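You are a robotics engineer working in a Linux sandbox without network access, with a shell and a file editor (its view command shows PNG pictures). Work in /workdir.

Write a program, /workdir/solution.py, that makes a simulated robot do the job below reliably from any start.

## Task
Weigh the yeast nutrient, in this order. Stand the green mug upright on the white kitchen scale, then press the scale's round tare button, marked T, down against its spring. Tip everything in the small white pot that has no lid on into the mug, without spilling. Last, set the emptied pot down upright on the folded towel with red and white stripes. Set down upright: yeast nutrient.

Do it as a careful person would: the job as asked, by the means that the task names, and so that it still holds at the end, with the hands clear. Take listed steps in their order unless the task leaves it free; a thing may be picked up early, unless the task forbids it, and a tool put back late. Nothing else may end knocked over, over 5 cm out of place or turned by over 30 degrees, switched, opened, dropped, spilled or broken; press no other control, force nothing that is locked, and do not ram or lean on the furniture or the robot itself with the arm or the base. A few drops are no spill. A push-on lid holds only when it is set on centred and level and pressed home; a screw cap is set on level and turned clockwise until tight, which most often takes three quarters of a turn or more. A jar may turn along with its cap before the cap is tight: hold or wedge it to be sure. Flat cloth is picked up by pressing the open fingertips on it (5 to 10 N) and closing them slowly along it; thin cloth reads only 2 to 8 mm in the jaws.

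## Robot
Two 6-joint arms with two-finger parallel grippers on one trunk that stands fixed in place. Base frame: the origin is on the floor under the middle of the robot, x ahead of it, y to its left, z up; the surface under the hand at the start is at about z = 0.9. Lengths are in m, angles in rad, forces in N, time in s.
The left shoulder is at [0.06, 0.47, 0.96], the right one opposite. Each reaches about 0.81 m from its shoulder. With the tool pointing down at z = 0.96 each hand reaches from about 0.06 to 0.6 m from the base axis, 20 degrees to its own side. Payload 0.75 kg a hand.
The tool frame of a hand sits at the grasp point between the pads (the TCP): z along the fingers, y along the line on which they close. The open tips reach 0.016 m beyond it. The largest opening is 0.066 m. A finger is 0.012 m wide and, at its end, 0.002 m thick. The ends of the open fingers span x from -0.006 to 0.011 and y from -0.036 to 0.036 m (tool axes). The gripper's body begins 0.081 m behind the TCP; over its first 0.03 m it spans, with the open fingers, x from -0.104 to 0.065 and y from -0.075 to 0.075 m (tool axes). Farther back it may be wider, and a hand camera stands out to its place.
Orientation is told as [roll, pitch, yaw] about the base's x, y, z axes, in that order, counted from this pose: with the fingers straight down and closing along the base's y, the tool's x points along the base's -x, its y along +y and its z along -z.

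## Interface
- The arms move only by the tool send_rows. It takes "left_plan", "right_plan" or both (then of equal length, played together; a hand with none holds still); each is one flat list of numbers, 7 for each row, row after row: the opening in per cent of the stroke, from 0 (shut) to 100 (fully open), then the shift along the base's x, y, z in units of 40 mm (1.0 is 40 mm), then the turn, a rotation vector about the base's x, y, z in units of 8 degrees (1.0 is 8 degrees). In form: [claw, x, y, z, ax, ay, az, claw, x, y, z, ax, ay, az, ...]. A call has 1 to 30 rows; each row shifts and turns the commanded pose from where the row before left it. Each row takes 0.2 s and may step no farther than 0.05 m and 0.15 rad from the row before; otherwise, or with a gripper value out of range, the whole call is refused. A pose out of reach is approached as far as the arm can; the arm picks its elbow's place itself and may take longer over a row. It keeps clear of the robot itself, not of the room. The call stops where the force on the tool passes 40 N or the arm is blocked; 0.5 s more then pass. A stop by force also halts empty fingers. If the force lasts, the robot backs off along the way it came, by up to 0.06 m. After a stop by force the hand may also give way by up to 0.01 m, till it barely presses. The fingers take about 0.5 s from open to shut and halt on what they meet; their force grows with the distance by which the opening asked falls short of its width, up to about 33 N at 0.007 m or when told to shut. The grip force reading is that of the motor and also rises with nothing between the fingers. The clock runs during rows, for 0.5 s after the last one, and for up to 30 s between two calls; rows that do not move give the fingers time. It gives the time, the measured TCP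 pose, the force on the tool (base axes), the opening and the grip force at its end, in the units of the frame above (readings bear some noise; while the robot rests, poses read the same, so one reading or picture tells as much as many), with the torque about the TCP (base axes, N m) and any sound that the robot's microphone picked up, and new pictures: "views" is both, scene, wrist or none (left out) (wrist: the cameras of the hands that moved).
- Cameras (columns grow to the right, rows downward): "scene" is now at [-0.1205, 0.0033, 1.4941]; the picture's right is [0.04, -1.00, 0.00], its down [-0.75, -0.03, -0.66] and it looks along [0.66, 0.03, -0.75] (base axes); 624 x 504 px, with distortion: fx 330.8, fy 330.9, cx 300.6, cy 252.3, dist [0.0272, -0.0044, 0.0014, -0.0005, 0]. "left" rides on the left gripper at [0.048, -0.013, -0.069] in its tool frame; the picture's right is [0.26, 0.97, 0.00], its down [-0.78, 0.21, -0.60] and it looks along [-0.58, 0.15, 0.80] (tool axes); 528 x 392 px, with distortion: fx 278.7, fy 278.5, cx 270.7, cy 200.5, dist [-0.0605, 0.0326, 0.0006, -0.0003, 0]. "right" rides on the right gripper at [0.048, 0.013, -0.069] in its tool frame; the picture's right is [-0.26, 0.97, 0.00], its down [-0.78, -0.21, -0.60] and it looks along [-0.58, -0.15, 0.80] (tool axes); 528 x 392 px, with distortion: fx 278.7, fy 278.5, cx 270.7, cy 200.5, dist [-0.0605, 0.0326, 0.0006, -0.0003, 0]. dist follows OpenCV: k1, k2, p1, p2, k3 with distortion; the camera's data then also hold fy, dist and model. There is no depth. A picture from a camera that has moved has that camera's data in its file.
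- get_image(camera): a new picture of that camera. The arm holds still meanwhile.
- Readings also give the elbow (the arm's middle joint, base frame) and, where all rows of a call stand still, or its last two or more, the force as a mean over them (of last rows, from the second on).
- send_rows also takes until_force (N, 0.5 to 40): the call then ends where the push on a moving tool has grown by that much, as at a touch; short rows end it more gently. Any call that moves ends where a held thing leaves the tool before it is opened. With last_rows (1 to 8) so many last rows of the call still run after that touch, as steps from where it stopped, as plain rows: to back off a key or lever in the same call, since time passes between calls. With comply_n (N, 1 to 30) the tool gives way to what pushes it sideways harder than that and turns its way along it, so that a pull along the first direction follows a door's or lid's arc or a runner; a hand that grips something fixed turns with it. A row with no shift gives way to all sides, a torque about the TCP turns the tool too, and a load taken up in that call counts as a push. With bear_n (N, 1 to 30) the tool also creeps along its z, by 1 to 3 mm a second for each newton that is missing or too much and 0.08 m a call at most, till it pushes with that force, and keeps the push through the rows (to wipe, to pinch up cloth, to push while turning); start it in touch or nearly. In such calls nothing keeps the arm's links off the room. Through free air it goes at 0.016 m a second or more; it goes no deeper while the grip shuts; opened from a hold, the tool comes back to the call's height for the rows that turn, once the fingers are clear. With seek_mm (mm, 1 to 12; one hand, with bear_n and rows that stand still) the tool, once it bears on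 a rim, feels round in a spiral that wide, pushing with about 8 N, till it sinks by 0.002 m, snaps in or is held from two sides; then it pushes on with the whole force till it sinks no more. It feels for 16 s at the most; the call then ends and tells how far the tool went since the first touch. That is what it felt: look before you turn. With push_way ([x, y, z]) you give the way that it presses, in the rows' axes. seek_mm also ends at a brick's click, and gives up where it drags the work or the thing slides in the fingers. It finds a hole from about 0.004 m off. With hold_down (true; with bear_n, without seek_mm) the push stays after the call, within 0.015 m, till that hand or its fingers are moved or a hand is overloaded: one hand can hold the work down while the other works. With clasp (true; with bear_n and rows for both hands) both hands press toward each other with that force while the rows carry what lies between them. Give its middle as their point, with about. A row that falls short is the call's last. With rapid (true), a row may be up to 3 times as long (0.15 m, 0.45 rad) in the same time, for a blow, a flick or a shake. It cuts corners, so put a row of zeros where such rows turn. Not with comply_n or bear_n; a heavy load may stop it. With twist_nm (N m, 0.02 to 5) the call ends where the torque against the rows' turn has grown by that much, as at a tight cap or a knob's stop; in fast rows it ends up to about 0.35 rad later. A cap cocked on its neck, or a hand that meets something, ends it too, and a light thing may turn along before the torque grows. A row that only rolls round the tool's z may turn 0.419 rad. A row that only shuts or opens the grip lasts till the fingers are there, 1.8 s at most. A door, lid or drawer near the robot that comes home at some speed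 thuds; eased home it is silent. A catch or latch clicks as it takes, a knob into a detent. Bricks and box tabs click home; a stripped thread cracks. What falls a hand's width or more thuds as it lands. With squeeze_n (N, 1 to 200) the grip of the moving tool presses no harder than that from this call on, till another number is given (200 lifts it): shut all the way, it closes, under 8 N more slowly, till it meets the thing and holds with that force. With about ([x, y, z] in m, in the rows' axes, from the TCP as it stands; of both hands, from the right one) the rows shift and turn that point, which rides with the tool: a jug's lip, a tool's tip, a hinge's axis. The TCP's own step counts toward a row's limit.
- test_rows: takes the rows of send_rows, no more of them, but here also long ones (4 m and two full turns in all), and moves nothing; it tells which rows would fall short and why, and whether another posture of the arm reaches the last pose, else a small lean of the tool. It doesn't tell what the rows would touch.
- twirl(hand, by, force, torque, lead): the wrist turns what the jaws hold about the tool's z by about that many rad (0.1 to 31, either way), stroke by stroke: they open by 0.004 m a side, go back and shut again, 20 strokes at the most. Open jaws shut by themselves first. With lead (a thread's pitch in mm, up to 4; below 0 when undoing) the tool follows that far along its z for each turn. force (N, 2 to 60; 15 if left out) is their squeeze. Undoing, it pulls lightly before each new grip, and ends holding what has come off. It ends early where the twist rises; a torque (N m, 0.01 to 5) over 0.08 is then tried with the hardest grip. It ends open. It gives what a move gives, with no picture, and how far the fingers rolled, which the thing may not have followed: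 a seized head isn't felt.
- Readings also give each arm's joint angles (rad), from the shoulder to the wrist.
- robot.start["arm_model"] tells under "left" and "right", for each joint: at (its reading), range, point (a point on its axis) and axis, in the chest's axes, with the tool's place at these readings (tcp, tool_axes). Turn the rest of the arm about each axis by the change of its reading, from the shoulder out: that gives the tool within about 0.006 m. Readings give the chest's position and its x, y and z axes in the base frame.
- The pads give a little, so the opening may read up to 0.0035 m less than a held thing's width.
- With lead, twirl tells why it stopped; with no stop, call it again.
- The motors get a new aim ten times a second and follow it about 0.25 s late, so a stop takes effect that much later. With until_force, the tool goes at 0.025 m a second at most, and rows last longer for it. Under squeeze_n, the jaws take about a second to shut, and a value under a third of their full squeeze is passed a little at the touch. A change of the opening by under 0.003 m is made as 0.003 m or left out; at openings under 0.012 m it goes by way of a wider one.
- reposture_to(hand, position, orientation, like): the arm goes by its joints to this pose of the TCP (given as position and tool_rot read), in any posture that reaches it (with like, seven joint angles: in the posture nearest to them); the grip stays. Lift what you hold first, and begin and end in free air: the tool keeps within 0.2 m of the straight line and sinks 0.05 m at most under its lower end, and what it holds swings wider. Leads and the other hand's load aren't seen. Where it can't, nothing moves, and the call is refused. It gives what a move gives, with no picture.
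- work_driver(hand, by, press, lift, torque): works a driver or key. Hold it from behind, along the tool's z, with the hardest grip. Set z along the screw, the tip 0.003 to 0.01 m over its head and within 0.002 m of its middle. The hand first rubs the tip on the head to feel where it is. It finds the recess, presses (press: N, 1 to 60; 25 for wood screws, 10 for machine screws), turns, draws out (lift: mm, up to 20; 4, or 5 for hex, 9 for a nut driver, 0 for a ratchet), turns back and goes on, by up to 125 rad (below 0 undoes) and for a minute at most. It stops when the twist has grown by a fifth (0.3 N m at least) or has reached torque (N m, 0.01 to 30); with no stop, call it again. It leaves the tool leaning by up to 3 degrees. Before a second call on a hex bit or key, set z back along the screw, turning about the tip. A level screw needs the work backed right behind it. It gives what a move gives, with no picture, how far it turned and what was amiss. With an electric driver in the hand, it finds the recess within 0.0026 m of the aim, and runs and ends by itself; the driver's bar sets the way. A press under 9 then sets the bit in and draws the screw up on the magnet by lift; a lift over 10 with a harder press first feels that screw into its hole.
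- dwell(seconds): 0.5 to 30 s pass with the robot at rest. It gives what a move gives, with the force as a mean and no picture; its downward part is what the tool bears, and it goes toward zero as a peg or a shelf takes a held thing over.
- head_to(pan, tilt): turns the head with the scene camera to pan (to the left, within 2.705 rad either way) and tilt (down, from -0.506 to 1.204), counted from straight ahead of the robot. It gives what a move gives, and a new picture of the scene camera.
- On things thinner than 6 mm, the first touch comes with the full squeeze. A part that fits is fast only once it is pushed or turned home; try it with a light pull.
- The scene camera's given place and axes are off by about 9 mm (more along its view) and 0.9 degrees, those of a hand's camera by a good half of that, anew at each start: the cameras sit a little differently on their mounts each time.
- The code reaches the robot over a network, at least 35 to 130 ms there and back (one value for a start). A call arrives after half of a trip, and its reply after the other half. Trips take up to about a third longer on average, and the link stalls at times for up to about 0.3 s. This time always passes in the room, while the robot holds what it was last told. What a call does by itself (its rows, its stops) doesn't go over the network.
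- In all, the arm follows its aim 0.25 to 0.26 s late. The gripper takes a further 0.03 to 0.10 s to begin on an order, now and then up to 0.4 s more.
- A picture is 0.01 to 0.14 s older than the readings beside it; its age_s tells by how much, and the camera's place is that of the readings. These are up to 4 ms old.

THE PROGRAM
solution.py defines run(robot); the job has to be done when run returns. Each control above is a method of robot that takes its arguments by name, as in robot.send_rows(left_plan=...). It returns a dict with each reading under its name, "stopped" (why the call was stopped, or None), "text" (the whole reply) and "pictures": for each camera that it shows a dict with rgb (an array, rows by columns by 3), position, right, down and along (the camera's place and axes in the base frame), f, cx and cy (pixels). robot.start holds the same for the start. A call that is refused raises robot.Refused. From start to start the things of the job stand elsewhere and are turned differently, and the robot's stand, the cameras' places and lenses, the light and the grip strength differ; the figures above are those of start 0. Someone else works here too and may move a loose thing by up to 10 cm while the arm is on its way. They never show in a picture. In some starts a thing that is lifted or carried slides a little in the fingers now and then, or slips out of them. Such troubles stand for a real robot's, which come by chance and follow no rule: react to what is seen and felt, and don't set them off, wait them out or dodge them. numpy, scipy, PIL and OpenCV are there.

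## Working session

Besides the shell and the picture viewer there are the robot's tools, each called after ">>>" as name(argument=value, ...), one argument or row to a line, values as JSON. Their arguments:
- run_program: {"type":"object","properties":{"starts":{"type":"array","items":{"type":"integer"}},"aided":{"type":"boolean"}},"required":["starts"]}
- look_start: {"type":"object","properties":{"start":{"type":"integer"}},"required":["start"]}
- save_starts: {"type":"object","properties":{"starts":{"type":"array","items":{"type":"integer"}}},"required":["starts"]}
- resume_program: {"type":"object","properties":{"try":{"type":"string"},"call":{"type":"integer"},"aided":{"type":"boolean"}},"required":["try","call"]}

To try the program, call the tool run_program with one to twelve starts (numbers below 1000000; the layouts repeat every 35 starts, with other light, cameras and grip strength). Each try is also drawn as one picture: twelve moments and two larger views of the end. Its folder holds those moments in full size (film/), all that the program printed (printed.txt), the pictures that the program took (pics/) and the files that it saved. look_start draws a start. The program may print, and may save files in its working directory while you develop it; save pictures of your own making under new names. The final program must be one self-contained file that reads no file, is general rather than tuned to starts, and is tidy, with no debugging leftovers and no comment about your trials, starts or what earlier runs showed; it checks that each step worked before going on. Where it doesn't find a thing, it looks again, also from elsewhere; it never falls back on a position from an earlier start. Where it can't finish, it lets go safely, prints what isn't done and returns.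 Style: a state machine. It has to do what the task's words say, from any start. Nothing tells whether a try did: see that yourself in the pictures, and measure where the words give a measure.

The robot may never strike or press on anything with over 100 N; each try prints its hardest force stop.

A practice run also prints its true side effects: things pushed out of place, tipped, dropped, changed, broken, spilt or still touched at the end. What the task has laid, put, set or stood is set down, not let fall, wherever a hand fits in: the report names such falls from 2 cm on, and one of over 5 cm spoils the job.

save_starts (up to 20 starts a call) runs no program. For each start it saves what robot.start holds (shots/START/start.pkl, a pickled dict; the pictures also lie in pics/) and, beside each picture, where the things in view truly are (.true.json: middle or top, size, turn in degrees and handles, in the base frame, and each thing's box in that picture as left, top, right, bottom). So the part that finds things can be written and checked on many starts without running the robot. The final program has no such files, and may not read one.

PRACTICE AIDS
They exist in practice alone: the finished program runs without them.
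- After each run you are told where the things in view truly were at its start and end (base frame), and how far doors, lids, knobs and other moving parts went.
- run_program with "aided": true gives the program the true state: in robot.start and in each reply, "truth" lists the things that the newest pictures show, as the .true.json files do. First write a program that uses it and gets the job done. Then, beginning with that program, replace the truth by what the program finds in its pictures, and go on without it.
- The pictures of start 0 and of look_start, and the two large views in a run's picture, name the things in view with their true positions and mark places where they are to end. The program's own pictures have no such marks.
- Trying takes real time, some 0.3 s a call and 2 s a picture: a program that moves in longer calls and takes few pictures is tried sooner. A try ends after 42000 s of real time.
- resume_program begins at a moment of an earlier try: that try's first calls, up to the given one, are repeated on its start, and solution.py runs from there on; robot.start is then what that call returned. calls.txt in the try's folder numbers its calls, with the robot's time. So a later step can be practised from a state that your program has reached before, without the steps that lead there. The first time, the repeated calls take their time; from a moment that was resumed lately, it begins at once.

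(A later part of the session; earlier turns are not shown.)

```bash
cd /workdir/dev; cat p4_vision.py p5_plan.py
```

```text
# ---------------------------------------------------------------- things

Edge = namedtuple("Edge", "tone points outward depth weight either", defaults=(1.0, 1.0, False))
Edge.__doc__ = "A line in a thing's own frame. The tone is stronger on its inner side, unless either side may be."
Found = namedtuple("Found", "place yaw score")
Block = namedtuple("Block", "place radius height yaw half", defaults=(0.0, (0.0, 0.0)))
Block.__doc__ = "An upright obstacle: a rectangle grown by a radius."


def beside(points, block):
    """How far points lie outside a block's footprint."""
    local = np.abs((points - block.place) @ about_z(block.yaw))[..., :2] - block.half
    return np.linalg.norm(np.maximum(local, 0), axis=-1) - block.radius


def clearance(points, blocks):
    return min(np.maximum(beside(points, block), points[:, 2] - block.place[2] - block.height).min()
               for block in blocks)


def arc(tone, radius, z, eye, front, outward, **more):
    """The part of a level circle that faces the eye, or the rest; outward is given as (radial, up)."""
    half = np.arccos(np.clip(radius / max(eye[0], 1e-6), -1, 1))
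    angles = np.linspace(-half, half, 14) if front else np.linspace(half, 2 * np.pi - half, 14)
    return Edge(tone, radius * heading(angles) + z * UP, outward[0] * heading(angles) + outward[1] * UP, **more)


def flanks(tone, radius, low, high, eye, **more):
    """The two lines along which an upright cylinder's wall turns out of sight."""
    half = np.arccos(np.clip(radius / max(eye[0], 1e-6), -1, 1))
    heights = np.linspace(low, high, 2 + int((high - low) / 0.004))[:, None]
    return [Edge(tone, radius * heading(a) + heights * UP, heading(a), **more) for a in (half, -half)]


def sides(tone, middle, half, inset, heights, sign=1, **more):
    """The four sides of a rectangle; heights gives the z of the side with a given normal."""
    edges = []
    for k in range(4):
        out, along = heading(k * np.pi / 2), heading((k + 1) * np.pi / 2)
        steps = np.linspace(-1, 1, 12)[:, None] * (half[1 - k % 2] - inset)
        points = at_height(middle, heights(out)) + half[k % 2] * out + steps * along
        edges.append(Edge(tone, points, sign * out, **more))
    return edges


class Thing:
    """A model that is fitted to pictures by its edges. The frame of a round thing turns toward the eye."""

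    name = ""
    period = 0.0
    coarse, fine, contrast, sure = 0.008, 0.0005, 0.7, 0.45

    def edges(self, eye):
        raise NotImplementedError

    def match(self, view, places, yaws, step):
        """How well the picture shows the thing at each pose: 1 is a clear edge all round."""
        toward = view.place - places
        if self.period:
            eye = about_z(-np.median(yaws)) @ np.median(toward, 0)
        else:
            yaws = np.arctan2(toward[:, 1], toward[:, 0])
            eye = np.array([np.median(np.hypot(toward[:, 0], toward[:, 1])), 0, toward[0, 2]])
        pixel = np.linalg.norm(eye) / view.focal[0]
        gap = max(0.9 * step, 1.3 * pixel)
        ahead, left = heading(yaws)[:, None], heading(yaws + np.pi / 2)[:, None]
        total, seen_weight, all_weight = 0.0, 0.0, 0.0
        for edge in self.edges(eye):
            across = np.cross(np.gradient(edge.points, axis=0), UP if self.period else edge.points - eye)
            across = unit(across) * np.sign((across * edge.outward).sum(-1, keepdims=True))
            image = view.tone(edge.tone, 0.4 * min(gap, edge.depth) / pixel)
            (inner, inner_seen), (outer, outer_seen) = (
                view.sample(image, places[:, None] + p[:, :1] * ahead + p[:, 1:2] * left + p[:, 2:] * UP)
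                for p in (edge.points - min(gap, edge.depth) * across, edge.points + gap * across))
            seen = edge.weight * (inner_seen & outer_seen)
            contrast = (seen * np.tanh((inner - outer) / self.contrast)).sum(1)
            total += np.maximum(contrast, -0.7 * contrast) if edge.either else contrast
            seen_weight += seen.sum(1)
            all_weight += edge.weight * len(edge.points)
        return total / np.maximum(seen_weight, 0.4 * all_weight)

    def best(self, view, centre, reach, step, yaws):
        """Poses on a grid round a centre, the best fit first."""
        x, y = (np.arange(-np.ceil(r / step), np.ceil(r / step) + 1) * step for r in np.broadcast_to(reach, 2))
        places = centre + np.stack(np.meshgrid(x, y, 0.0), -1).reshape(-1, 3)
        scores = np.array([self.match(view, places, np.full(len(places), yaw), step) for yaw in yaws])
        for index in np.argsort(-scores.max(0)):
            yield Found(places[index], yaws[scores[:, index].argmax()], float(scores[:, index].max()))

    def candidates(self, view, centre, reach, count, yaw=None):
        """The best separate fits within reach of a centre, refined."""
        turn = rad(12)
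        if not self.period:
            yaws = [0.0]
        else:
            yaws = np.arange(0, self.period, turn) if yaw is None else yaw + turn * np.arange(-2, 3)
        rough = []
        for found in self.best(view, centre, reach, self.coarse, yaws):
            if all(apart(found.place, other.place) > 4 * self.coarse for other in rough):
                rough.append(found)
                if len(rough) == count:
                    break
        refined = []
        for found in rough:
            step = self.coarse
            while step > self.fine:
                step /= 2
                yaws = found.yaw + turn * step / self.coarse * np.arange(-2, 3) if self.period else [0.0]
                found = next(self.best(view, found.place, 3 * step, step, yaws))
            score = self.match(view, found.place[None], np.array([found.yaw]), self.coarse / 2)[0]
            refined.append(found._replace(score=float(score)))
        return sorted(refined, key=lambda found: -found.score)

    def find(self, view, centre, reach, yaw=None):
        """The thing's pose within reach of a centre, or None where the picture doesn't show it."""
        found = self.candidates(view, centre, reach, 2 if np.max(reach) < 0.1 else 4, yaw)[0]
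        return found if found.score > self.sure else None

    def shown(self, view, place):
        """Whether a picture, which may show little of a round thing, agrees with its being at this place."""
        return self.match(view, place[None], np.zeros(1), 0.006)[0] > 0.2


class Mug(Thing):
    name = "green mug"
    RADIUS, HEIGHT, HANDLE = 0.039, 0.095, 0.078
    YAWS = rad(np.arange(0, 360, 5))
    sure, certain, steepest = 0.35, 0.45, 70

    def edges(self, eye):
        return flanks("green", self.RADIUS, 0.008, self.HEIGHT - 0.004, eye) + [
            arc("green", self.RADIUS - 0.002, 0.001, eye, True, (1, -1)),
            arc("green", self.RADIUS - 0.001, self.HEIGHT, eye, True, (-1, 1), weight=2.0)]

    def handle(self, view, place):
        """Evidence for the handle at each of YAWS; it is nil where the mug itself would hide it."""
        loop = np.linspace(-1.2, 1.2, 12)[:, None]
        points = (place + heading(self.YAWS)[:, None] * (0.04 + 0.032 * np.cos(loop))
                  + (0.052 + 0.028 * np.sin(loop)) * UP)
        green, seen = view.sample(view.tone("green", 0.5), points)
        ring = place + 1.1 * self.RADIUS * heading(self.YAWS)
        outline = view.project(np.vstack([ring, ring + self.HEIGHT * UP]))[0]
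        body = np.zeros_like(view.hidden)
        cv2.fillConvexPoly(body, cv2.convexHull(np.clip(outline, -5000, 5000).astype(np.int32)), 1)
        return ((green - 0.3) * (seen & (view.sample(body, points)[0] == 0))).sum(1)

    def blocks(self, place):
        """The room that it takes with its handle pointing any way."""
        return [Block(place, self.RADIUS, self.HEIGHT), Block(place, self.HANDLE - 0.01, self.HEIGHT - 0.005),
                Block(place, self.HANDLE, self.HEIGHT - 0.018)]


class Pot(Thing):
    name = "open white pot"
    RADIUS, NECK, MOUTH, HEIGHT = 0.024, 0.0202, 0.0188, 0.06
    coarse, contrast, sure, certain, steepest = 0.004, 0.35, 0.4, 0.65, 90

    def edges(self, eye):
        edges = (flanks("white", self.RADIUS, 0.003, 0.04, eye, either=True)
                 + [arc("white", self.RADIUS - 0.001, 0.001, eye, True, (1, -1)),
                    arc("white", self.NECK, self.HEIGHT, eye, eye[2] < self.HEIGHT, (0, 1), depth=0.001, either=True)])
        if eye[2] - self.HEIGHT > 0.3 * eye[0]:
            return edges + [arc("white", self.MOUTH, self.HEIGHT, eye, True, (-1, 1), weight=2.0),
                            arc("white", self.MOUTH, self.HEIGHT, eye, False, (-1, -1), depth=0.001)]
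        return edges + flanks("white", self.NECK, 0.049, 0.059, eye, either=True)

    def match(self, view, places, yaws, step):
        """What is coloured all over is not the pot."""
        inside = box_points((-0.01, -0.01, 0.012), (0.01, 0.01, 0.056), (2, 2, 4))
        plain, _ = view.sample(view.tone("plain", 0.5), places[:, None] + inside)
        return super().match(view, places, yaws, step) * ramp(plain.mean(1), 0.3, 0.8)


class Scale(Thing):
    """Its frame lies under the middle of the pan, with x pointing away from the display."""

    name = "kitchen scale"
    HEIGHT, MIDDLE, HALF = 0.018, np.array([-0.018, 0.0, 0.0]), (0.11, 0.085)
    DISPLAY, BUTTON = np.array([-0.104, 0.0, 0.018]), np.array([-0.104, -0.055, 0.021])
    period, coarse, fine = 2 * np.pi, 0.016, 0.001

    def edges(self, eye):
        def outline_height(out):
            return 0.004 if (eye - self.MIDDLE) @ out > np.abs(out[:2]) @ self.HALF else self.HEIGHT - 0.001

        rim = heading(np.linspace(0, 2 * np.pi, 12, endpoint=False))
        return (sides("white", self.MIDDLE, self.HALF, 0.02, outline_height)
                + sides("white", self.DISPLAY, (0.012, 0.03), 0.002, lambda _: self.HEIGHT, -1, depth=0.004, weight=0.3)
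                + [Edge("white", self.BUTTON - 0.002 * UP + 0.009 * rim, -rim, depth=0.004)])

    def point(self, scale, local):
        return scale.place + local @ about_z(scale.yaw).T

    def block(self, scale):
        return Block(self.point(scale, self.MIDDLE), 0.02, self.HEIGHT, scale.yaw, np.array(self.HALF) - 0.02)

    def ink(self, view, scale):
        """The display's figures, dark as 1, at 0.5 mm a cell; None where it is out of sight."""
        cells = plan_grid((-0.012, -0.03), (0.012, 0.03), 0.0005, 0.0) + self.DISPLAY
        grey, seen = view.sample(view.rgb[..., 1].astype(np.float32), self.point(scale, cells))
        if seen.mean() < 0.97:
            return None
        grey = cv2.GaussianBlur(grey, (0, 0), 1.0)
        paper = cv2.morphologyEx(grey, cv2.MORPH_CLOSE, np.ones((21, 21)))
        dark = (1 - grey / (paper + 1))[6:-6, 5:-5]
        return np.clip(dark / max(np.percentile(dark, 97), 0.2), 0, 1)

    @staticmethod
    def figures(ink):
        """How many figures stand before the unit."""
        columns = np.flatnonzero((ink > 0.6).sum(0) > 3)
        return 0 if len(columns) == 0 else int(round((np.ptp(columns) * 0.0005 - 0.0185) / 0.01))

    @staticmethod
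    def change(ink, other):
        """How much two readings differ where they differ most, once they are laid on each other."""
        scores = cv2.matchTemplate(ink, other[4:-4, 4:-4], cv2.TM_SQDIFF)
        row, column = np.unravel_index(scores.argmin(), scores.shape)
        aligned = np.roll(ink, (4 - row, 4 - column), (0, 1))
        return float(cv2.blur(np.abs(aligned - other)[4:-4, 4:-4], (7, 7)).max())


class Button(Thing):
    name = "tare button"
    coarse, fine = 0.003, 0.0004

    def edges(self, eye):
        return [arc("white", 0.009, -0.003, eye, True, (-1, 1), depth=0.003),
                arc("white", 0.009, 0.0, eye, False, (-1, -1), depth=0.003)]


class Towel(Thing):
    name = "striped towel"
    HEIGHT, HALF = 0.017, (0.076, 0.076)
    period, coarse, fine, sure = np.pi / 2, 0.02, 0.005, 0.35

    def edges(self, eye):
        return sides("red", np.zeros(3), self.HALF, 0.012, lambda _: 0.003)

    def match(self, view, places, yaws, step):
        """The stripes are blurred into one tone."""
        return super().match(view, places, yaws, max(step, 0.015))

    def block(self, towel):
        return Block(towel.place, 0.0, self.HEIGHT, towel.yaw, self.HALF)


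MUG, POT, SCALE, BUTTON, TOWEL = Mug(), Pot(), Scale(), Button(), Towel()


# ---------------------------------------------------------------- poses

POT_PITCH, POT_GRIP, POT_SWERVE = rad(32), 0.032, rad(-20)


def first_fit(chain, options, what):
    """The first option, a list of (tcp, tool), that the arm takes with its elbow well bent; else any it takes."""
    fallback = None
    for poses in options:
        postures = [chain.inverse(*pose) for pose in poses]
        if all(chain.comfortable(q) for q in postures):
            if all(0.92 < q[2] < 2.6 for q in postures):
                return poses
            fallback = poses if fallback is None or min(q[2] for q in postures) < 0.92 else fallback
    if fallback is None:
        raise Failure(f"{what} is out of reach")
    return fallback


def viewpoint(arm, target, distance, steepest):
    """A pose, pitched by up to so many degrees, from which the hand's camera sees the target beyond its fingers."""
    sight = unit(arm.mount[1] @ [0.0, -0.28, 1.0])
    azimuth = bearing(target - arm.chain.shoulder)
    tools = (aim(azimuth, pitch) for pitch in rad(np.arange(steepest, 45, -5)))
    options = ([(target - tool @ (distance * sight + arm.mount[0]), tool)] for tool in tools)
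    return first_fit(arm.chain, options, "the view")[0]


def watchpoint(arm, scale):
    """A pose beside the scale from which the hand's camera sees the display and the mug."""
    azimuth = bearing(scale.place - arm.chain.shoulder)
    return at_height(scale.place, 1.1) - 0.22 * heading(azimuth), aim(azimuth - rad(11), rad(58))


def rim_pinches(chain, mug, pan, side):
    """Poses that pinch the mug's rim on one side: where it stands, and on the pan.

    The flatter the fingers lie, the less of the inner one fits into the mouth.
    """
    def pinch(place, pitch):
        azimuth = bearing(place - chain.shoulder) + side * rad(10)
        offset = (MUG.RADIUS - 0.005) * heading(azimuth + side * np.pi / 2) + 0.005 * heading(azimuth)
        depth = np.interp(pitch, rad([43, 72]), [0.006, 0.018])
        return place + offset + (MUG.HEIGHT - depth) * UP, aim(azimuth, pitch)

    spot = pan - 0.012 * heading(bearing(pan - chain.shoulder))
    options = ([pinch(mug, pitch), pinch(spot, pitch), pinch(at_height(mug, pan[2] + 0.02), pitch),
                pinch(spot + 0.02 * UP, pitch)] for pitch in rad(np.arange(72, 37, -1.5)))
    return first_fit(chain, options, "the mug")[:2]


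def button_press(chain, button, blocks):
    """The pose with the shut fingertips on the button that keeps the hand off the things nearby."""
    ways = sorted(((pitch, swerve, roll) for pitch in range(50, 86, 5) for swerve in range(-45, 46, 15)
                   for roll in range(-135, 136, 45)),
                  key=lambda way: abs(way[0] - 72) + 0.3 * abs(way[1]) + 0.2 * abs(way[2]))
    points = hand_points(0.0)

    def options():
        for pitch, swerve, roll in rad(ways):
            tool = aim(bearing(button - chain.shoulder) + swerve, pitch, roll)
            tcp = button - tool @ [0.003, 0.0, 0.015]
            poses = [(tcp - back * tool[:, 2], tool) for back in (0.0, 0.04, 0.08, 0.12)]
            if all(clearance(p + points @ tool.T, blocks) > 0.012 for p, _ in poses):
                yield poses

    return first_fit(chain, options(), "the tare button")[0]


def pot_grasp(chain, pot, blocks):
    """The pose that takes the pot round its body from behind, with the hand off the things nearby."""
    points = hand_points(Arm.STROKE)

    def options():
        for margin in (0.008, 0.002, -0.004):
            for swerve in POT_SWERVE - rad(np.arange(0, 80, 7.5)):
                tool = aim(bearing(pot - chain.shoulder) + swerve, POT_PITCH)
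                tcp = pot + POT_GRIP * UP
                poses = [(tcp, tool), (tcp - 0.06 * tool[:, 2], tool), (tcp - 0.07 * tool[:, 2] + 0.04 * UP, tool)]
                if all(clearance(p + points @ tool.T, blocks) > margin for p, _ in poses):
                    yield poses

    return first_fit(chain, options(), "the pot")[0]


def pour_path(chain, mug):
    """Poses that roll the pot from upright to nearly upside down, its lip low over the mug's mouth."""
    axis = np.array([-np.cos(POT_PITCH), 0.0, -np.sin(POT_PITCH)])
    ring = heading(rad(np.arange(0, 360, 22.5))) @ np.array([[0, 1, 0], np.cross(axis, [0, 1, 0]), axis])
    points = np.vstack([hand_points(2 * POT.RADIUS)] + [axis * (height - POT_GRIP) + POT.RADIUS * ring
                                                        for height in np.linspace(0, POT.HEIGHT, 5)])
    azimuth = bearing(mug - chain.shoulder) + POT_SWERVE
    steps = np.arange(45)
    pitches = np.interp(steps, [0, 26, 36, 44], rad([28, 12, 9, -10]))
    rolls = np.interp(steps, [0, 36, 44], rad([-12, -172, -178]))
    path = []
    for pitch, roll in zip(pitches, rolls):
        tool = aim(azimuth, pitch, roll)
        mouth = tool @ axis
        tilt, way = np.arccos(mouth[2]), heading(bearing(mouth))
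        lip = mouth * (POT.HEIGHT - POT_GRIP) + POT.MOUTH * (way * np.cos(tilt) - UP * np.sin(tilt))
        tcp = at_height(mug - 0.006 * (way + heading(azimuth)) - lip, 0.0)
        hand = tcp + points @ tool.T
        floors = [np.where(beside(hand, block) < 0.008, block.height, 0.005) for block in MUG.blocks(mug)]
        tcp[2] = mug[2] + 0.012 + (np.max(floors, 0) - hand[:, 2]).max()
        path.append((tcp, tool))
    heights = (np.array([tcp[2] for tcp, _ in path]) - 0.012 * np.abs(steps[:, None] - steps)).max(1)
    return [(at_height(tcp, z), tool) for (tcp, tool), z in zip(path, heights)]
```

```bash
cd /workdir/dev; cat p1_geom.py p2_calib.py p3_arm.py; cat wrap.py
```

```text
from collections import Counter, namedtuple

import cv2
import numpy as np
from scipy.spatial.transform import Rotation

# ---------------------------------------------------------------- geometry

COUNTER = 0.9
UP = np.array([0.0, 0.0, 1.0])
rad = np.radians


def rotation(vector):
    return Rotation.from_rotvec(np.asarray(vector, float)).as_matrix()


def turn_of(matrix):
    return Rotation.from_matrix(matrix).as_rotvec()


def about_y(angle):
    c, s = np.cos(angle), np.sin(angle)
    return np.array([[c, 0, s], [0, 1, 0], [-s, 0, c]])


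def about_z(angle):
    c, s = np.cos(angle), np.sin(angle)
    return np.array([[c, -s, 0], [s, c, 0], [0, 0, 1]])


def wrap(angle):
    return (angle + np.pi) % (2 * np.pi) - np.pi


def ramp(value, low, high):
    return np.clip((value - low) / (high - low), 0, 1)


def unit(vectors):
    return vectors / (np.linalg.norm(vectors, axis=-1, keepdims=True) + 1e-12)


def heading(azimuth):
    return np.stack([np.cos(azimuth), np.sin(azimuth), np.zeros_like(azimuth, float)], -1)


def bearing(vector):
    return float(np.arctan2(vector[1], vector[0]))


def at_height(point, z):
    return np.array([point[0], point[1], z])


def apart(a, b):
    """Distance of two points in the plan."""
    return float(np.hypot(a[0] - b[0], a[1] - b[1]))


def aim(azimuth, pitch, roll=0.0):
    """Tool axes that point along an azimuth, pitched below the horizon and rolled about themselves."""
    return about_z(azimuth) @ about_y(pitch + np.pi / 2) @ about_z(roll)


class Failure(Exception):
    """A step could not be done."""


# ---------------------------------------------------------------- kinematics

class Chain:
    """One arm's links. Joints: waist, shoulder, elbow, forearm roll, wrist pitch, wrist roll."""

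    USED = [0, 1, 3, 4, 5, 6]
    UPPER = np.array([0.0597, 0.0, 0.3])
    FORE, HAND = 0.3, 0.1996

    def __init__(self, side, start):
        model = start["arm_model"][side]
        self.sign = 1 if side == "right" else -1
        self.shoulder = np.array(start["chest position"]) + model["point"][1]
        self.limits = np.array(model["range"])[self.USED]

    def links(self, q):
        """Elbow, wrist and TCP, and the axes of the forearm and the tool."""
        upper = about_z(self.sign * q[0]) @ about_y(q[1])
        fore = upper @ about_y(q[2])
        tool = fore @ about_z(self.sign * q[3]) @ about_y(q[4]) @ about_z(self.sign * q[5])
        elbow = self.shoulder + upper @ self.UPPER
        wrist = elbow + self.FORE * fore[:, 2]
        return elbow, wrist, wrist + self.HAND * tool[:, 2], fore, tool

    def forward(self, q):
        _, _, tcp, _, tool = self.links(q)
        return tcp, tool

    def inverse(self, tcp, tool):
        """Joint angles with the elbow up and the wrist bent the positive way; None if out of reach."""
        wrist = tcp - self.HAND * tool[:, 2] - self.shoulder
        out, upper = np.hypot(wrist[0], wrist[1]), np.linalg.norm(self.UPPER)
        cosine = (wrist @ wrist - upper ** 2 - self.FORE ** 2) / (2 * upper * self.FORE)
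        if abs(cosine) > 1:
            return None
        bend, crank = np.arccos(cosine), np.arctan2(self.UPPER[0], self.UPPER[2])
        lean = np.arctan2(out, wrist[2]) - np.arctan2(self.FORE * np.sin(bend), upper + self.FORE * cosine)
        waist = bearing(wrist)
        m = (about_z(waist) @ about_y(lean + bend)).T @ tool
        return np.array([self.sign * waist, lean - crank, bend + crank,
                         self.sign * np.arctan2(m[1, 2], m[0, 2]), np.arccos(np.clip(m[2, 2], -1, 1)),
                         self.sign * np.arctan2(m[2, 1], -m[2, 0])])

    def comfortable(self, q):
        """Whether a posture keeps off the joints' ends, full stretch and the straight wrist."""
        return (q is not None and q[2] > 0.62 and q[4] > 0.26
                and bool(np.all(q > self.limits[:, 0] + 0.16) and np.all(q < self.limits[:, 1] - 0.16)))

    def give(self, q, load):
        """How far gravity pulls each joint beyond its command, and the half width of its friction band."""
        elbow, wrist, tcp, _, _ = self.links(q)
        out = heading(self.sign * q[0])
        upper, fore, hand = (elbow - self.shoulder) @ out, (wrist - elbow) @ out, (tcp - wrist) @ out
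        shoulder_sag = 0.058 * upper + 0.0445 * fore + 0.009 * hand + 0.003 * load * (upper + fore + hand)
        elbow_sag = 0.024 * fore + 0.038 * hand + 0.005 * load * (fore + hand)
        sag = np.array([0.0, shoulder_sag, elbow_sag, 0.0, 0.0, 0.0])
        band = np.array([0.0026, 0.0074 + 0.54 * abs(shoulder_sag), 0.007, 0.003, 0.004, 0.003])
        return sag, band


def finger_points(opening, side):
    """Points of a finger's hull in the tool's axes."""
    return np.array([[0.003 + edge * (0.006 + 0.35 * min(back, 0.06)), side * (opening / 2 + y), 0.016 - back]
                     for back in np.linspace(0, 0.09, 10) for edge in (-1, 1) for y in (0, 0.003 + 0.35 * back)])


def box_points(low, high, counts):
    spans = [np.linspace(*span) for span in zip(low, high, counts)]
    return np.stack(np.meshgrid(*spans), -1).reshape(-1, 3)


BODY_POINTS = np.vstack([box_points((-0.104, -0.075, -0.111), (0.065, 0.075, -0.081), (12, 11, 2)),
                         box_points((0.03, -0.03, -0.081), (0.062, 0.03, -0.064), (3, 5, 2)),
                         box_points((-0.04, -0.04, -0.2), (0.04, 0.04, -0.13), (3, 3, 3))])


def hand_points(opening):
    return np.vstack([finger_points(opening, 1), finger_points(opening, -1), BODY_POINTS])


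# ---------------------------------------------------------------- pictures

class View:
    """A picture with its lens, its place and its axes (columns: right, down, along)."""

    def __init__(self, picture):
        self.rgb = np.ascontiguousarray(picture["rgb"])
        self.focal = np.array([picture["f"], picture.get("fy", picture["f"])], float)
        self.centre = np.array([picture["cx"], picture["cy"]], float)
        self.dist = np.array(picture.get("dist", np.zeros(5)), float)
        self.place = np.array(picture["position"], float)
        self.axes = Rotation.from_matrix(
            np.array([picture["right"], picture["down"], picture["along"]], float).T).as_matrix()
        self.hidden = np.zeros(self.rgb.shape[:2], np.uint8)
        self.tones = {}

    def tone(self, name, blur):
        """How white, green, red or plain (free of colour) each pixel is."""
        key = name, round(blur, 1)
        if key not in self.tones:
            r, g, b = cv2.GaussianBlur(self.rgb.astype(np.float32), (0, 0), 0.5).transpose(2, 0, 1)
            if name == "white":
                image = np.log(np.minimum(np.minimum(r, g), b) + 8) / 0.8
            elif name == "green":
                image = ramp((g - np.maximum(r, b)) / (g + 10), 0.08, 0.3)
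            elif name == "red":
                image = ramp((r - np.maximum(g, b)) / (r + 10), 0.2, 0.45)
            else:
                tint = np.log((np.stack([r, b], -1) + 10) / (g[..., None] + 10))
                image = 1 - ramp(np.linalg.norm(tint - np.median(tint, (0, 1)), axis=-1), 0.15, 0.4)
            self.tones[key] = cv2.GaussianBlur(image.astype(np.float32), (0, 0), max(key[1], 0.3))
        return self.tones[key]

    def hide(self, points):
        """Marks the part of the picture that a convex body covers."""
        points = points[(points - self.place) @ self.axes[:, 2] > 0.008]
        if len(points) > 2:
            hull = cv2.convexHull(np.clip(self.project(points)[0], -5000, 5000).astype(np.int32))
            cv2.fillConvexPoly(self.hidden, hull, 1)
            cv2.polylines(self.hidden, [hull], True, 1, 5)

    def project(self, points):
        """Pixels of points of the base frame, and which of them lie in the picture."""
        local = (np.asarray(points, float) - self.place) @ self.axes
        depth = np.maximum(local[..., 2], 0.005)
        x, y = local[..., 0] / depth, local[..., 1] / depth
        r2 = x * x + y * y
        k1, k2, p1, p2, _ = self.dist
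        capped = np.minimum(r2, 3.0)
        gain = 1 + capped * (k1 + k2 * capped)
        u = self.focal[0] * (x * gain + 2 * p1 * x * y + p2 * (r2 + 2 * x * x)) + self.centre[0]
        v = self.focal[1] * (y * gain + 2 * p2 * x * y + p1 * (r2 + 2 * y * y)) + self.centre[1]
        rows, columns = self.hidden.shape
        inside = (local[..., 2] > 0.005) & (r2 < 3.0) & (u > 2) & (v > 2) & (u < columns - 3) & (v < rows - 3)
        return np.stack([u, v], -1), inside

    def rays(self, pixels):
        """Directions of pixels in the camera's own axes."""
        lens = np.array([[self.focal[0], 0, self.centre[0]], [0, self.focal[1], self.centre[1]], [0, 0, 1]])
        flat = cv2.undistortPoints(np.asarray(pixels, float).reshape(-1, 1, 2), lens, self.dist)[:, 0]
        return np.c_[flat, np.ones(len(flat))]

    def sample(self, image, points):
        """Values of an image of this view at points of the base frame, and which of them are seen."""
        pixels, inside = self.project(points)
        flat = np.clip(pixels.reshape(-1, 2), -9, 9999).astype(np.float32)
        count = len(flat)
        table = np.resize(flat, (-(-count // 512), 512, 2))
        values = cv2.remap(image, table, None, cv2.INTER_LINEAR).reshape(-1, *image.shape[2:])[:count]
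        hidden = cv2.remap(self.hidden, table, None, cv2.INTER_NEAREST).ravel()[:count]
        return values.reshape(inside.shape + image.shape[2:]), inside & (hidden == 0).reshape(inside.shape)


def plan_grid(low, high, step, z):
    """Points of a level rectangle; the first index runs along x, the second along y."""
    x, y = np.meshgrid(np.arange(low[0], high[0], step), np.arange(low[1], high[1], step), indexing="ij")
    return np.stack([x, y, np.full_like(x, z)], -1)


def meet_plane(place, directions, z):
    return place + directions * ((z - place[..., 2:]) / directions[..., 2:])


# ---------------------------------------------------------------- calibration

class Calibration:
    """Finds the joints' offsets and the hand cameras' mounts from pictures of the speckled counter.

    A speck that two pictures show has to come out at one place on the counter from both.
    """

    ARM_SPREAD = np.r_[rad([1.5, 1.0, 1.0, 3.0, 3.0, 4.0]), [0.004] * 3, rad([0.5] * 3)]
    SHOT_SPREAD = np.r_[[0.0005] * 3, rad([0.1] * 3)]
    SPECK_SPREAD = 0.001

    def __init__(self):
        self.shots, self.matches = [], []

    @staticmethod
    def specks(view):
        """SIFT features of the counter, seen from straight above: places, descriptors and rays."""
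        grid = plan_grid((0.2, -0.45), (0.75, 0.45), 0.001, COUNTER)
        rgb, seen = view.sample(view.rgb, grid)
        grey = cv2.cvtColor(rgb, cv2.COLOR_RGB2GRAY).astype(np.float32)
        detail = grey - cv2.GaussianBlur(grey, (0, 0), 8)
        contrast = np.sqrt(cv2.GaussianBlur(detail ** 2, (0, 0), 8))
        colour = cv2.GaussianBlur((rgb.max(2) - rgb.min(2)).astype(np.float32), (0, 0), 3)
        near = ((grid - view.place) ** 2).sum(-1) < 0.9 * (view.place[2] - COUNTER)
        usable = cv2.erode((seen & near & (colour < 28) & (contrast > 2.5)).astype(np.uint8), np.ones((9, 9)))
        even = np.clip(128 + 40 * detail / (contrast + 2), 0, 255).astype(np.uint8)
        sift = cv2.SIFT_create()
        keys = sorted(sift.detect(even, usable), key=lambda k: -k.response)[:1500]
        if len(keys) < 20:
            return None
        keys, descriptors = sift.compute(even, keys)
        places = grid[0, 0] + 0.001 * np.array([[k.pt[1] - 0.25, k.pt[0] - 0.25, 0] for k in keys])
        return places[:, :2], descriptors, view.rays(view.project(places)[0])

    def add(self, arm, view):
        specks = self.specks(view)
        if specks is None:
            return
        places, descriptors, rays = specks
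        for index, (_, _, (other_places, other_descriptors, other_rays)) in enumerate(self.shots):
            pairs = cv2.BFMatcher().knnMatch(descriptors, other_descriptors, 2)
            pairs = np.array([(a.queryIdx, a.trainIdx) for a, b in pairs if a.distance < 0.8 * b.distance], int)
            pairs = pairs.reshape(-1, 2)
            pairs = pairs[np.linalg.norm(places[pairs[:, 0]] - other_places[pairs[:, 1]], axis=1) < 0.08]
            if len(pairs) < 15:
                continue
            _, agree = cv2.findHomography(1000 * places[pairs[:, 0]], 1000 * other_places[pairs[:, 1]],
                                          cv2.RANSAC, 1.2)
            pairs = pairs[agree.ravel() > 0] if agree is not None else pairs[:0]
            if len(pairs) >= 15:
                pairs = pairs[np.linspace(0, len(pairs) - 1, min(len(pairs), 30)).astype(int)]
                self.matches.append((len(self.shots), index, rays[pairs[:, 0]], other_rays[pairs[:, 1]]))
        self.shots.append((arm, arm.read.copy(), specks))

    def linked(self, arm):
        """How many of an arm's pictures share specks with another picture."""
        return sum(self.shots[i][0] is arm for i in {i for match in self.matches for i in match[:2]})

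    def solve(self):
        """Sets the errors of every arm that has pictures; gives the specks' median misfit as an angle."""
        arms = list(dict.fromkeys(shot[0] for shot in self.shots))
        first = np.concatenate([np.full(len(m[2]), m[0]) for m in self.matches])
        second = np.concatenate([np.full(len(m[2]), m[1]) for m in self.matches])
        rays = [np.concatenate([m[k] for m in self.matches]) for k in (2, 3)]
        size = 12 * len(arms)

        def misfit(x):
            errors = x[:size].reshape(-1, 12) * self.ARM_SPREAD
            noise = x[size:].reshape(-1, 6) * self.SHOT_SPREAD
            poses = [arm.camera(joints, errors[arms.index(arm)]) for arm, joints, _ in self.shots]
            places = np.array([pose[0] for pose in poses]) + noise[:, :3]
            axes = rotation(noise[:, 3:]) @ np.array([pose[1] for pose in poses])
            a, b = (meet_plane(places[k], np.einsum("nij,nj->ni", axes[k], r), COUNTER)
                    for k, r in zip((first, second), rays))
            ranges = np.linalg.norm(a - places[first], axis=1) + np.linalg.norm(b - places[second], axis=1)
            return ((a - b)[:, :2] / ranges[:, None]).ravel() / self.SPECK_SPREAD

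        x = np.zeros(size + 6 * len(self.shots))
        for width in (60, 20, 6, 2, 1.5, 1.5):
            now = misfit(x)
            slope = np.array([(misfit(x + 1e-3 * nudge) - now) / 1e-3 for nudge in np.eye(len(x))])
            weighted = slope / (1 + (now / width) ** 2)
            x -= np.linalg.solve(weighted @ slope.T + np.eye(len(x)), weighted @ now + x)
        for arm, errors in zip(arms, x[:size].reshape(-1, 12)):
            arm.errors = errors * self.ARM_SPREAD
        return float(np.median(np.abs(misfit(x)))) * self.SPECK_SPREAD


# ---------------------------------------------------------------- arms

def eased(count):
    """Fractions of a move that starts and ends softly."""
    t = np.arange(1, count + 1) / count
    return t * t * (3 - 2 * t)


Hold = namedtuple("Hold", "thing widths load opening origin tool")
Hold.__doc__ = "What a hand holds: the jaws' range, its weight, the opening that frees it, and where it was taken."


class Arm:
    """Moves one arm to true poses, making up for its joints' offsets, sag and friction."""

    STROKE = 0.066

    def __init__(self, robot, side):
        self.robot, self.side = robot, side
        self.chain = Chain(side, robot.start)
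        self.errors = np.zeros(12)
        self.hold, self.load, self.opening = None, 0.0, self.STROKE
        self.note(robot.start)
        self.home = self.read.copy()
        self.command = self.resting_command()
        view = View(robot.start["pictures"][side])
        tcp, tool = self.chain.forward(self.read)
        self.mount = tool.T @ (view.place - tcp), tool.T @ view.axes

    def note(self, reply):
        self.read = np.array(reply[self.side + "_joint angles"], float)[Chain.USED]
        self.width = reply[self.side + "_grip_width"]
        self.heard = str(reply.get("heard") or "")

    def resting_command(self):
        return self.read - 0.8 * self.chain.give(self.read, self.load)[0]

    @property
    def posture(self):
        return self.read + self.errors[:6]

    @property
    def tcp(self):
        return self.chain.forward(self.posture)[0]

    @property
    def tool(self):
        return self.chain.forward(self.posture)[1]

    def camera(self, read, errors):
        tcp, tool = self.chain.forward(read + errors[:6])
        return tcp + tool @ (self.mount[0] + errors[6:9]), tool @ rotation(errors[9:]) @ self.mount[1]

    def look(self):
        """A picture of the hand's camera from its true place."""
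        view = View(self.send([self.command], views="wrist")["pictures"][self.side])
        view.place, view.axes = self.camera(self.read, self.errors)
        for side in (1, -1):
            view.hide(self.tcp + finger_points(self.width, side) @ self.tool.T)
        return view

    def hide_in(self, view):
        """Marks what the arm covers in another camera's picture."""
        elbow, wrist, tcp, _, tool = self.chain.links(self.posture)
        girth = box_points([-0.035] * 3, [0.035] * 3, [2] * 3)
        for a, b in ((self.chain.shoulder, elbow), (elbow, wrist)):
            view.hide(np.vstack([a + girth, b + girth]))
        for points in (BODY_POINTS, finger_points(self.width, 1), finger_points(self.width, -1)):
            view.hide(tcp + points @ tool.T)

    def send(self, commands, **options):
        """Plays joint commands as rows, one or more for each."""
        rows = []
        for command in commands:
            (p0, r0), (p1, r1) = self.chain.forward(self.command), self.chain.forward(command)
            shift, turn = p1 - p0, turn_of(r1 @ r0.T)
            parts = 1 + int(max(np.linalg.norm(shift) / 0.049, np.linalg.norm(turn) / 0.148))
            rows += parts * [[100 * self.opening / self.STROKE, *(shift / parts / 0.04), *(turn / parts / rad(8))]]
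            self.command = command
        for first in range(0, len(rows), 30):
            plan = [float(x) for row in rows[first:first + 30] for x in row]
            reply = self.robot.send_rows(**{self.side + "_plan": plan}, **options)
            self.note(reply)
            if reply["stopped"]:
                self.command = self.resting_command()
                raise Failure(f"the {self.side} arm stopped: {reply['stopped']}")
        return reply

    def follow(self, postures, free=True):
        """Goes through true postures, each joint's command leading it by the width of its friction.

        After a move through free air, what is left of the error corrects the reckoned command.
        """
        goals = np.array(postures) - self.errors[:6]
        at, ways = self.read.copy(), np.zeros(6)
        sag, band = self.chain.give(at, self.load)
        ahead = goals[min(2, len(goals) - 1)] - at
        commands = [np.where(np.abs(ahead) > 0.0009, at + np.sign(ahead) * band - sag, self.command)]
        for goal in goals:
            sag, band = self.chain.give(goal, self.load)
            moving = np.abs(goal - at) > 0.0009
            ways = np.where(moving, np.sign(goal - at), ways)
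            at = np.where(moving, goal, at)
            commands.append(np.where(ways != 0, at + ways * band - sag, commands[-1]))
        self.send(commands + commands[-1:])
        if free:
            self.command = self.command + 0.4 * np.clip(self.read - at, -0.05, 0.05)

    def solve(self, tcp, tool):
        posture = self.chain.inverse(np.asarray(tcp, float), tool)
        if posture is None:
            raise Failure(f"the {self.side} arm cannot reach {np.round(tcp, 3)}")
        return posture

    def swing(self, posture, pace=0.04):
        """Goes to a posture by the joints."""
        start = self.posture
        way = np.linalg.norm(self.chain.forward(posture)[0] - self.tcp)
        count = int(np.ceil(1.5 * max(way / pace, np.abs(posture - start).max() / 0.14))) + 1
        self.follow([start + (posture - start) * t for t in eased(count)])

    def line(self, tcp, tool=None, pace=0.02, free=True):
        """Goes to a pose on a straight line; pace is the longest step of a row."""
        p0, r0 = self.tcp, self.tool
        turn = np.zeros(3) if tool is None else turn_of(tool @ r0.T)
        count = int(np.ceil(1.5 * max(np.linalg.norm(tcp - p0) / pace, np.linalg.norm(turn) / (4 * pace)))) + 1
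        self.follow([self.solve(p0 + (tcp - p0) * t, rotation(turn * t) @ r0) for t in eased(count)], free)

    def reach(self, tcp, tool, pace=0.02, within=0.002):
        """Goes to a pose on a straight line and corrects till it is there."""
        for _ in range(4):
            self.line(tcp, tool, pace)
            if np.linalg.norm((self.tcp - tcp) * [1, 1, 0.6]) < within:
                break

    def grip(self, opening, rows=3, **options):
        self.opening = opening
        self.send(rows * [self.command], **options)

    def take(self, hold, **options):
        self.hold = hold
        self.grip(0.0, 7, **options)
        self.check_hold()
        self.load = hold.load

    def holding(self):
        return self.hold is not None and self.hold.widths[0] < self.width < self.hold.widths[1]

    def check_hold(self):
        if not self.holding():
            raise Failure(f"the {self.hold.thing.name} is not in the fingers")

    def lower(self, tcp, tool):
        """Lowers what it holds till the hand no longer sinks, which should be about at this pose."""
        self.reach(tcp + 0.015 * UP, tool)
        for height in np.arange(0.009, -0.03, -0.004):
            self.check_hold()
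            self.line(tcp + height * UP, tool, 0.005, free=False)
            if self.tcp[2] - tcp[2] - height > 0.006:
                return
        raise Failure(f"nothing bears the {self.hold.thing.name}")

    def put_back(self):
        """Stands what it holds where it was taken."""
        if self.holding():
            self.rise(self.tcp[2] + 0.04)
            self.line(at_height(self.hold.origin, self.tcp[2]), self.hold.tool)
            self.lower(self.hold.origin, self.hold.tool)

    def release(self):
        """Takes the push off, opens and draws the fingers straight back."""
        if self.hold is None:
            return
        opening, self.hold, self.load = self.hold.opening, None, 0.0
        self.send([self.read - self.chain.give(self.read, 0.0)[0]])
        self.grip(opening, 5)
        self.line(self.tcp - 0.065 * self.tool[:, 2], pace=0.01)

    def rise(self, height):
        """Goes straight up toward a height, as far as the arm reaches."""
        for z in np.arange(height, self.tcp[2], -0.02):
            if self.chain.comfortable(self.chain.inverse(at_height(self.tcp, z), self.tool)):
                self.line(at_height(self.tcp, z))
                return

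    def park(self):
        """Takes the empty hand up and out of the way."""
        if np.abs(self.posture - self.home).max() > 0.1:
            self.rise(1.1)
            self.opening = self.STROKE
            self.swing(self.home)




# ---- development wrapper
import pickle as _pickle, traceback as _tb
np.set_printoptions(precision=4,suppress=True,linewidth=200)
_LOG=[];_TR=open('trace.txt','w');_VIEWS=[]
def dbg(*a): print(*a,file=_TR,flush=True)
class _Robot:
    def __init__(s,r): s._r=r;s.start=r.start;s.Refused=r.Refused;s.n=0;s.last=r.start
    def __getattr__(s,name):
        f=getattr(s._r,name)
        def call(**kw):
            r=f(**kw);s.n+=1;s.last=dict(s.last,**r)
            _LOG.append(dict({k:v for k,v in r.items() if k!='pictures'},call=name,args=kw,n=s.n))
            extra=[l for l in r['text'].split('\n') if not l.startswith(('time','left_','right_','chest','head pan','left joints','right joints','truth'))]
            if r.get('stopped') or (extra and name!='get_image'): dbg(f'  #{s.n} t={s.last["time"]} {name} STOP={r.get("stopped")}',[e[:200] for e in extra])
            return r
        return call
_look=Arm.look
def _look2(self,*a,**k):
    v=_look(self,*a,**k);_keep(v,self.side,self.robot,self);return v
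def _keep(v,side,robot,arm=None):
    _VIEWS.append(dict(side=side,n=robot.n,t=robot.last['time'],state=_STATE[0],view={k:x for k,x in v.__dict__.items() if k in('rgb','focal','centre','dist','place','axes','hidden')},truth=robot.last.get('truth'),**({} if arm is None else dict(tcp=arm.tcp,tool=arm.tool,width=arm.width,read=arm.read,errors=arm.errors.copy()))))
_STATE=[''];INHAND=True
Arm.look=_look2
_line=Arm.line
def _line2(self,tcp,tool=None,*a,**k):
    try: _line(self,tcp,tool,*a,**k)
    finally: dbg(f'  #{self.robot.n} t={self.robot.last["time"]} {self.side[0]} line {np.round(tcp,4)} err {((self.tcp-tcp)*1000).round(1)} rot {np.degrees(np.linalg.norm(turn_of(tool@self.tool.T))) if tool is not None else 0:.1f} F {self.robot.last[self.side+"_force"]} w {self.width} q {self.read.round(2)}')
Arm.line=_line2
_MOVES=[]
_follow=Arm.follow
def _follow2(self,postures,*a,**k):
    m=dict(side=self.side,q0=self.read.copy(),c0=self.command.copy(),goals=np.array(postures)-self.errors[:6],load=self.load,state=_STATE[0])
    try: _follow(self,postures,*a,**k)
    finally: m.update(q1=self.read.copy(),c1=self.command.copy(),n=self.robot.n);_MOVES.append(m)
Arm.follow=_follow2
if 'Job' in globals():
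    _scene=Job.scene
    def _scene2(self,*a,**k):
        v=_scene(self,*a,**k);_keep(v,'scene',self.robot);return v
    Job.scene=_scene2
    for _n in 'calibrate survey take_mug stand_mug tare take_pot pour stand_pot review clear_hands'.split():
        def _mk(n,f):
            def g(self):
                _STATE[0]=n;dbg(f'== {n} #{self.robot.n} t={self.robot.last["time"]}')
                try: return f(self)
                except Failure as e: dbg('  FAIL',e);raise
            g.__name__=n
            return g
        setattr(Job,_n,_mk(_n,getattr(Job,_n)))
_find=Thing.find
def _find2(self,view,centre,reach,yaw=None):
    c=self.candidates(view,centre,reach,2 if np.max(reach)<0.1 else 4,yaw);f=c[0]
    k=[i for i,d in enumerate(_VIEWS) if d['view']['rgb'] is view.rgb]
    dbg(f'    find {self.name} v{k[0] if k else "?"}{_VIEWS[k[0]]["side"][0] if k else ""} {f.place.round(4)} yaw {np.degrees(f.yaw):.0f} d {((f.place-centre)[:2]*1000).round(1)} score {f.score:.2f}/{c[-1].score:.2f}'+('' if f.score>self.sure else ' NONE'))
    return f if f.score>self.sure else None
Thing.find=_find2
_fig=Scale.figures;_chg=Scale.change;_ink=Scale.ink;_INK=[]
def _fig2(ink):
    c=np.flatnonzero((ink>0.6).sum(0)>3);dbg('    figures',_fig(ink),np.ptp(c)*0.5 if len(c) else None);return _fig(ink)
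def _chg2(a,b): dbg('    change',round(_chg(a,b),2));return _chg(a,b)
def _ink2(self,*a):
    i=_ink(self,*a);_INK.append(i);return i
Scale.figures=staticmethod(_fig2);Scale.change=staticmethod(_chg2);Scale.ink=_ink2
_solve=Calibration.solve
def _solve2(self):
    m=_solve(self);dbg('  calib',round(m,5),len(self.matches),[self.linked(a) for a in dict.fromkeys(s[0] for s in self.shots)]);return m
Calibration.solve=_solve2
_check=Arm.check_hold
def _check2(self):
    import sys
    if INHAND and sys._getframe(1).f_code.co_name!='lower': self.look()
    dbg(f'    hold {self.side[0]} #{self.robot.n} w {self.width} gf {self.robot.last[self.side+"_grip_force"]}')
    return _check(self)
Arm.check_hold=_check2
_shown=Thing.shown
def _shown2(self,view,place):
    dbg(f'    shown {self.name} v{len(_VIEWS)-1} {self.match(view, place[None], np.zeros(1), 0.006)[0]:.2f}');return _shown(self,view,place)
Thing.shown=_shown2
_run=run
def run(robot):
    try: _run(_Robot(robot))
    except Exception: dbg(_tb.format_exc());print('EXC',_tb.format_exc()[-300:])
    finally:
        _pickle.dump(dict(ink=_INK,moves=_MOVES,log=_LOG,views=_VIEWS,start={k:v for k,v in robot.start.items()}),open('log.pkl','wb'));_TR.flush()
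```

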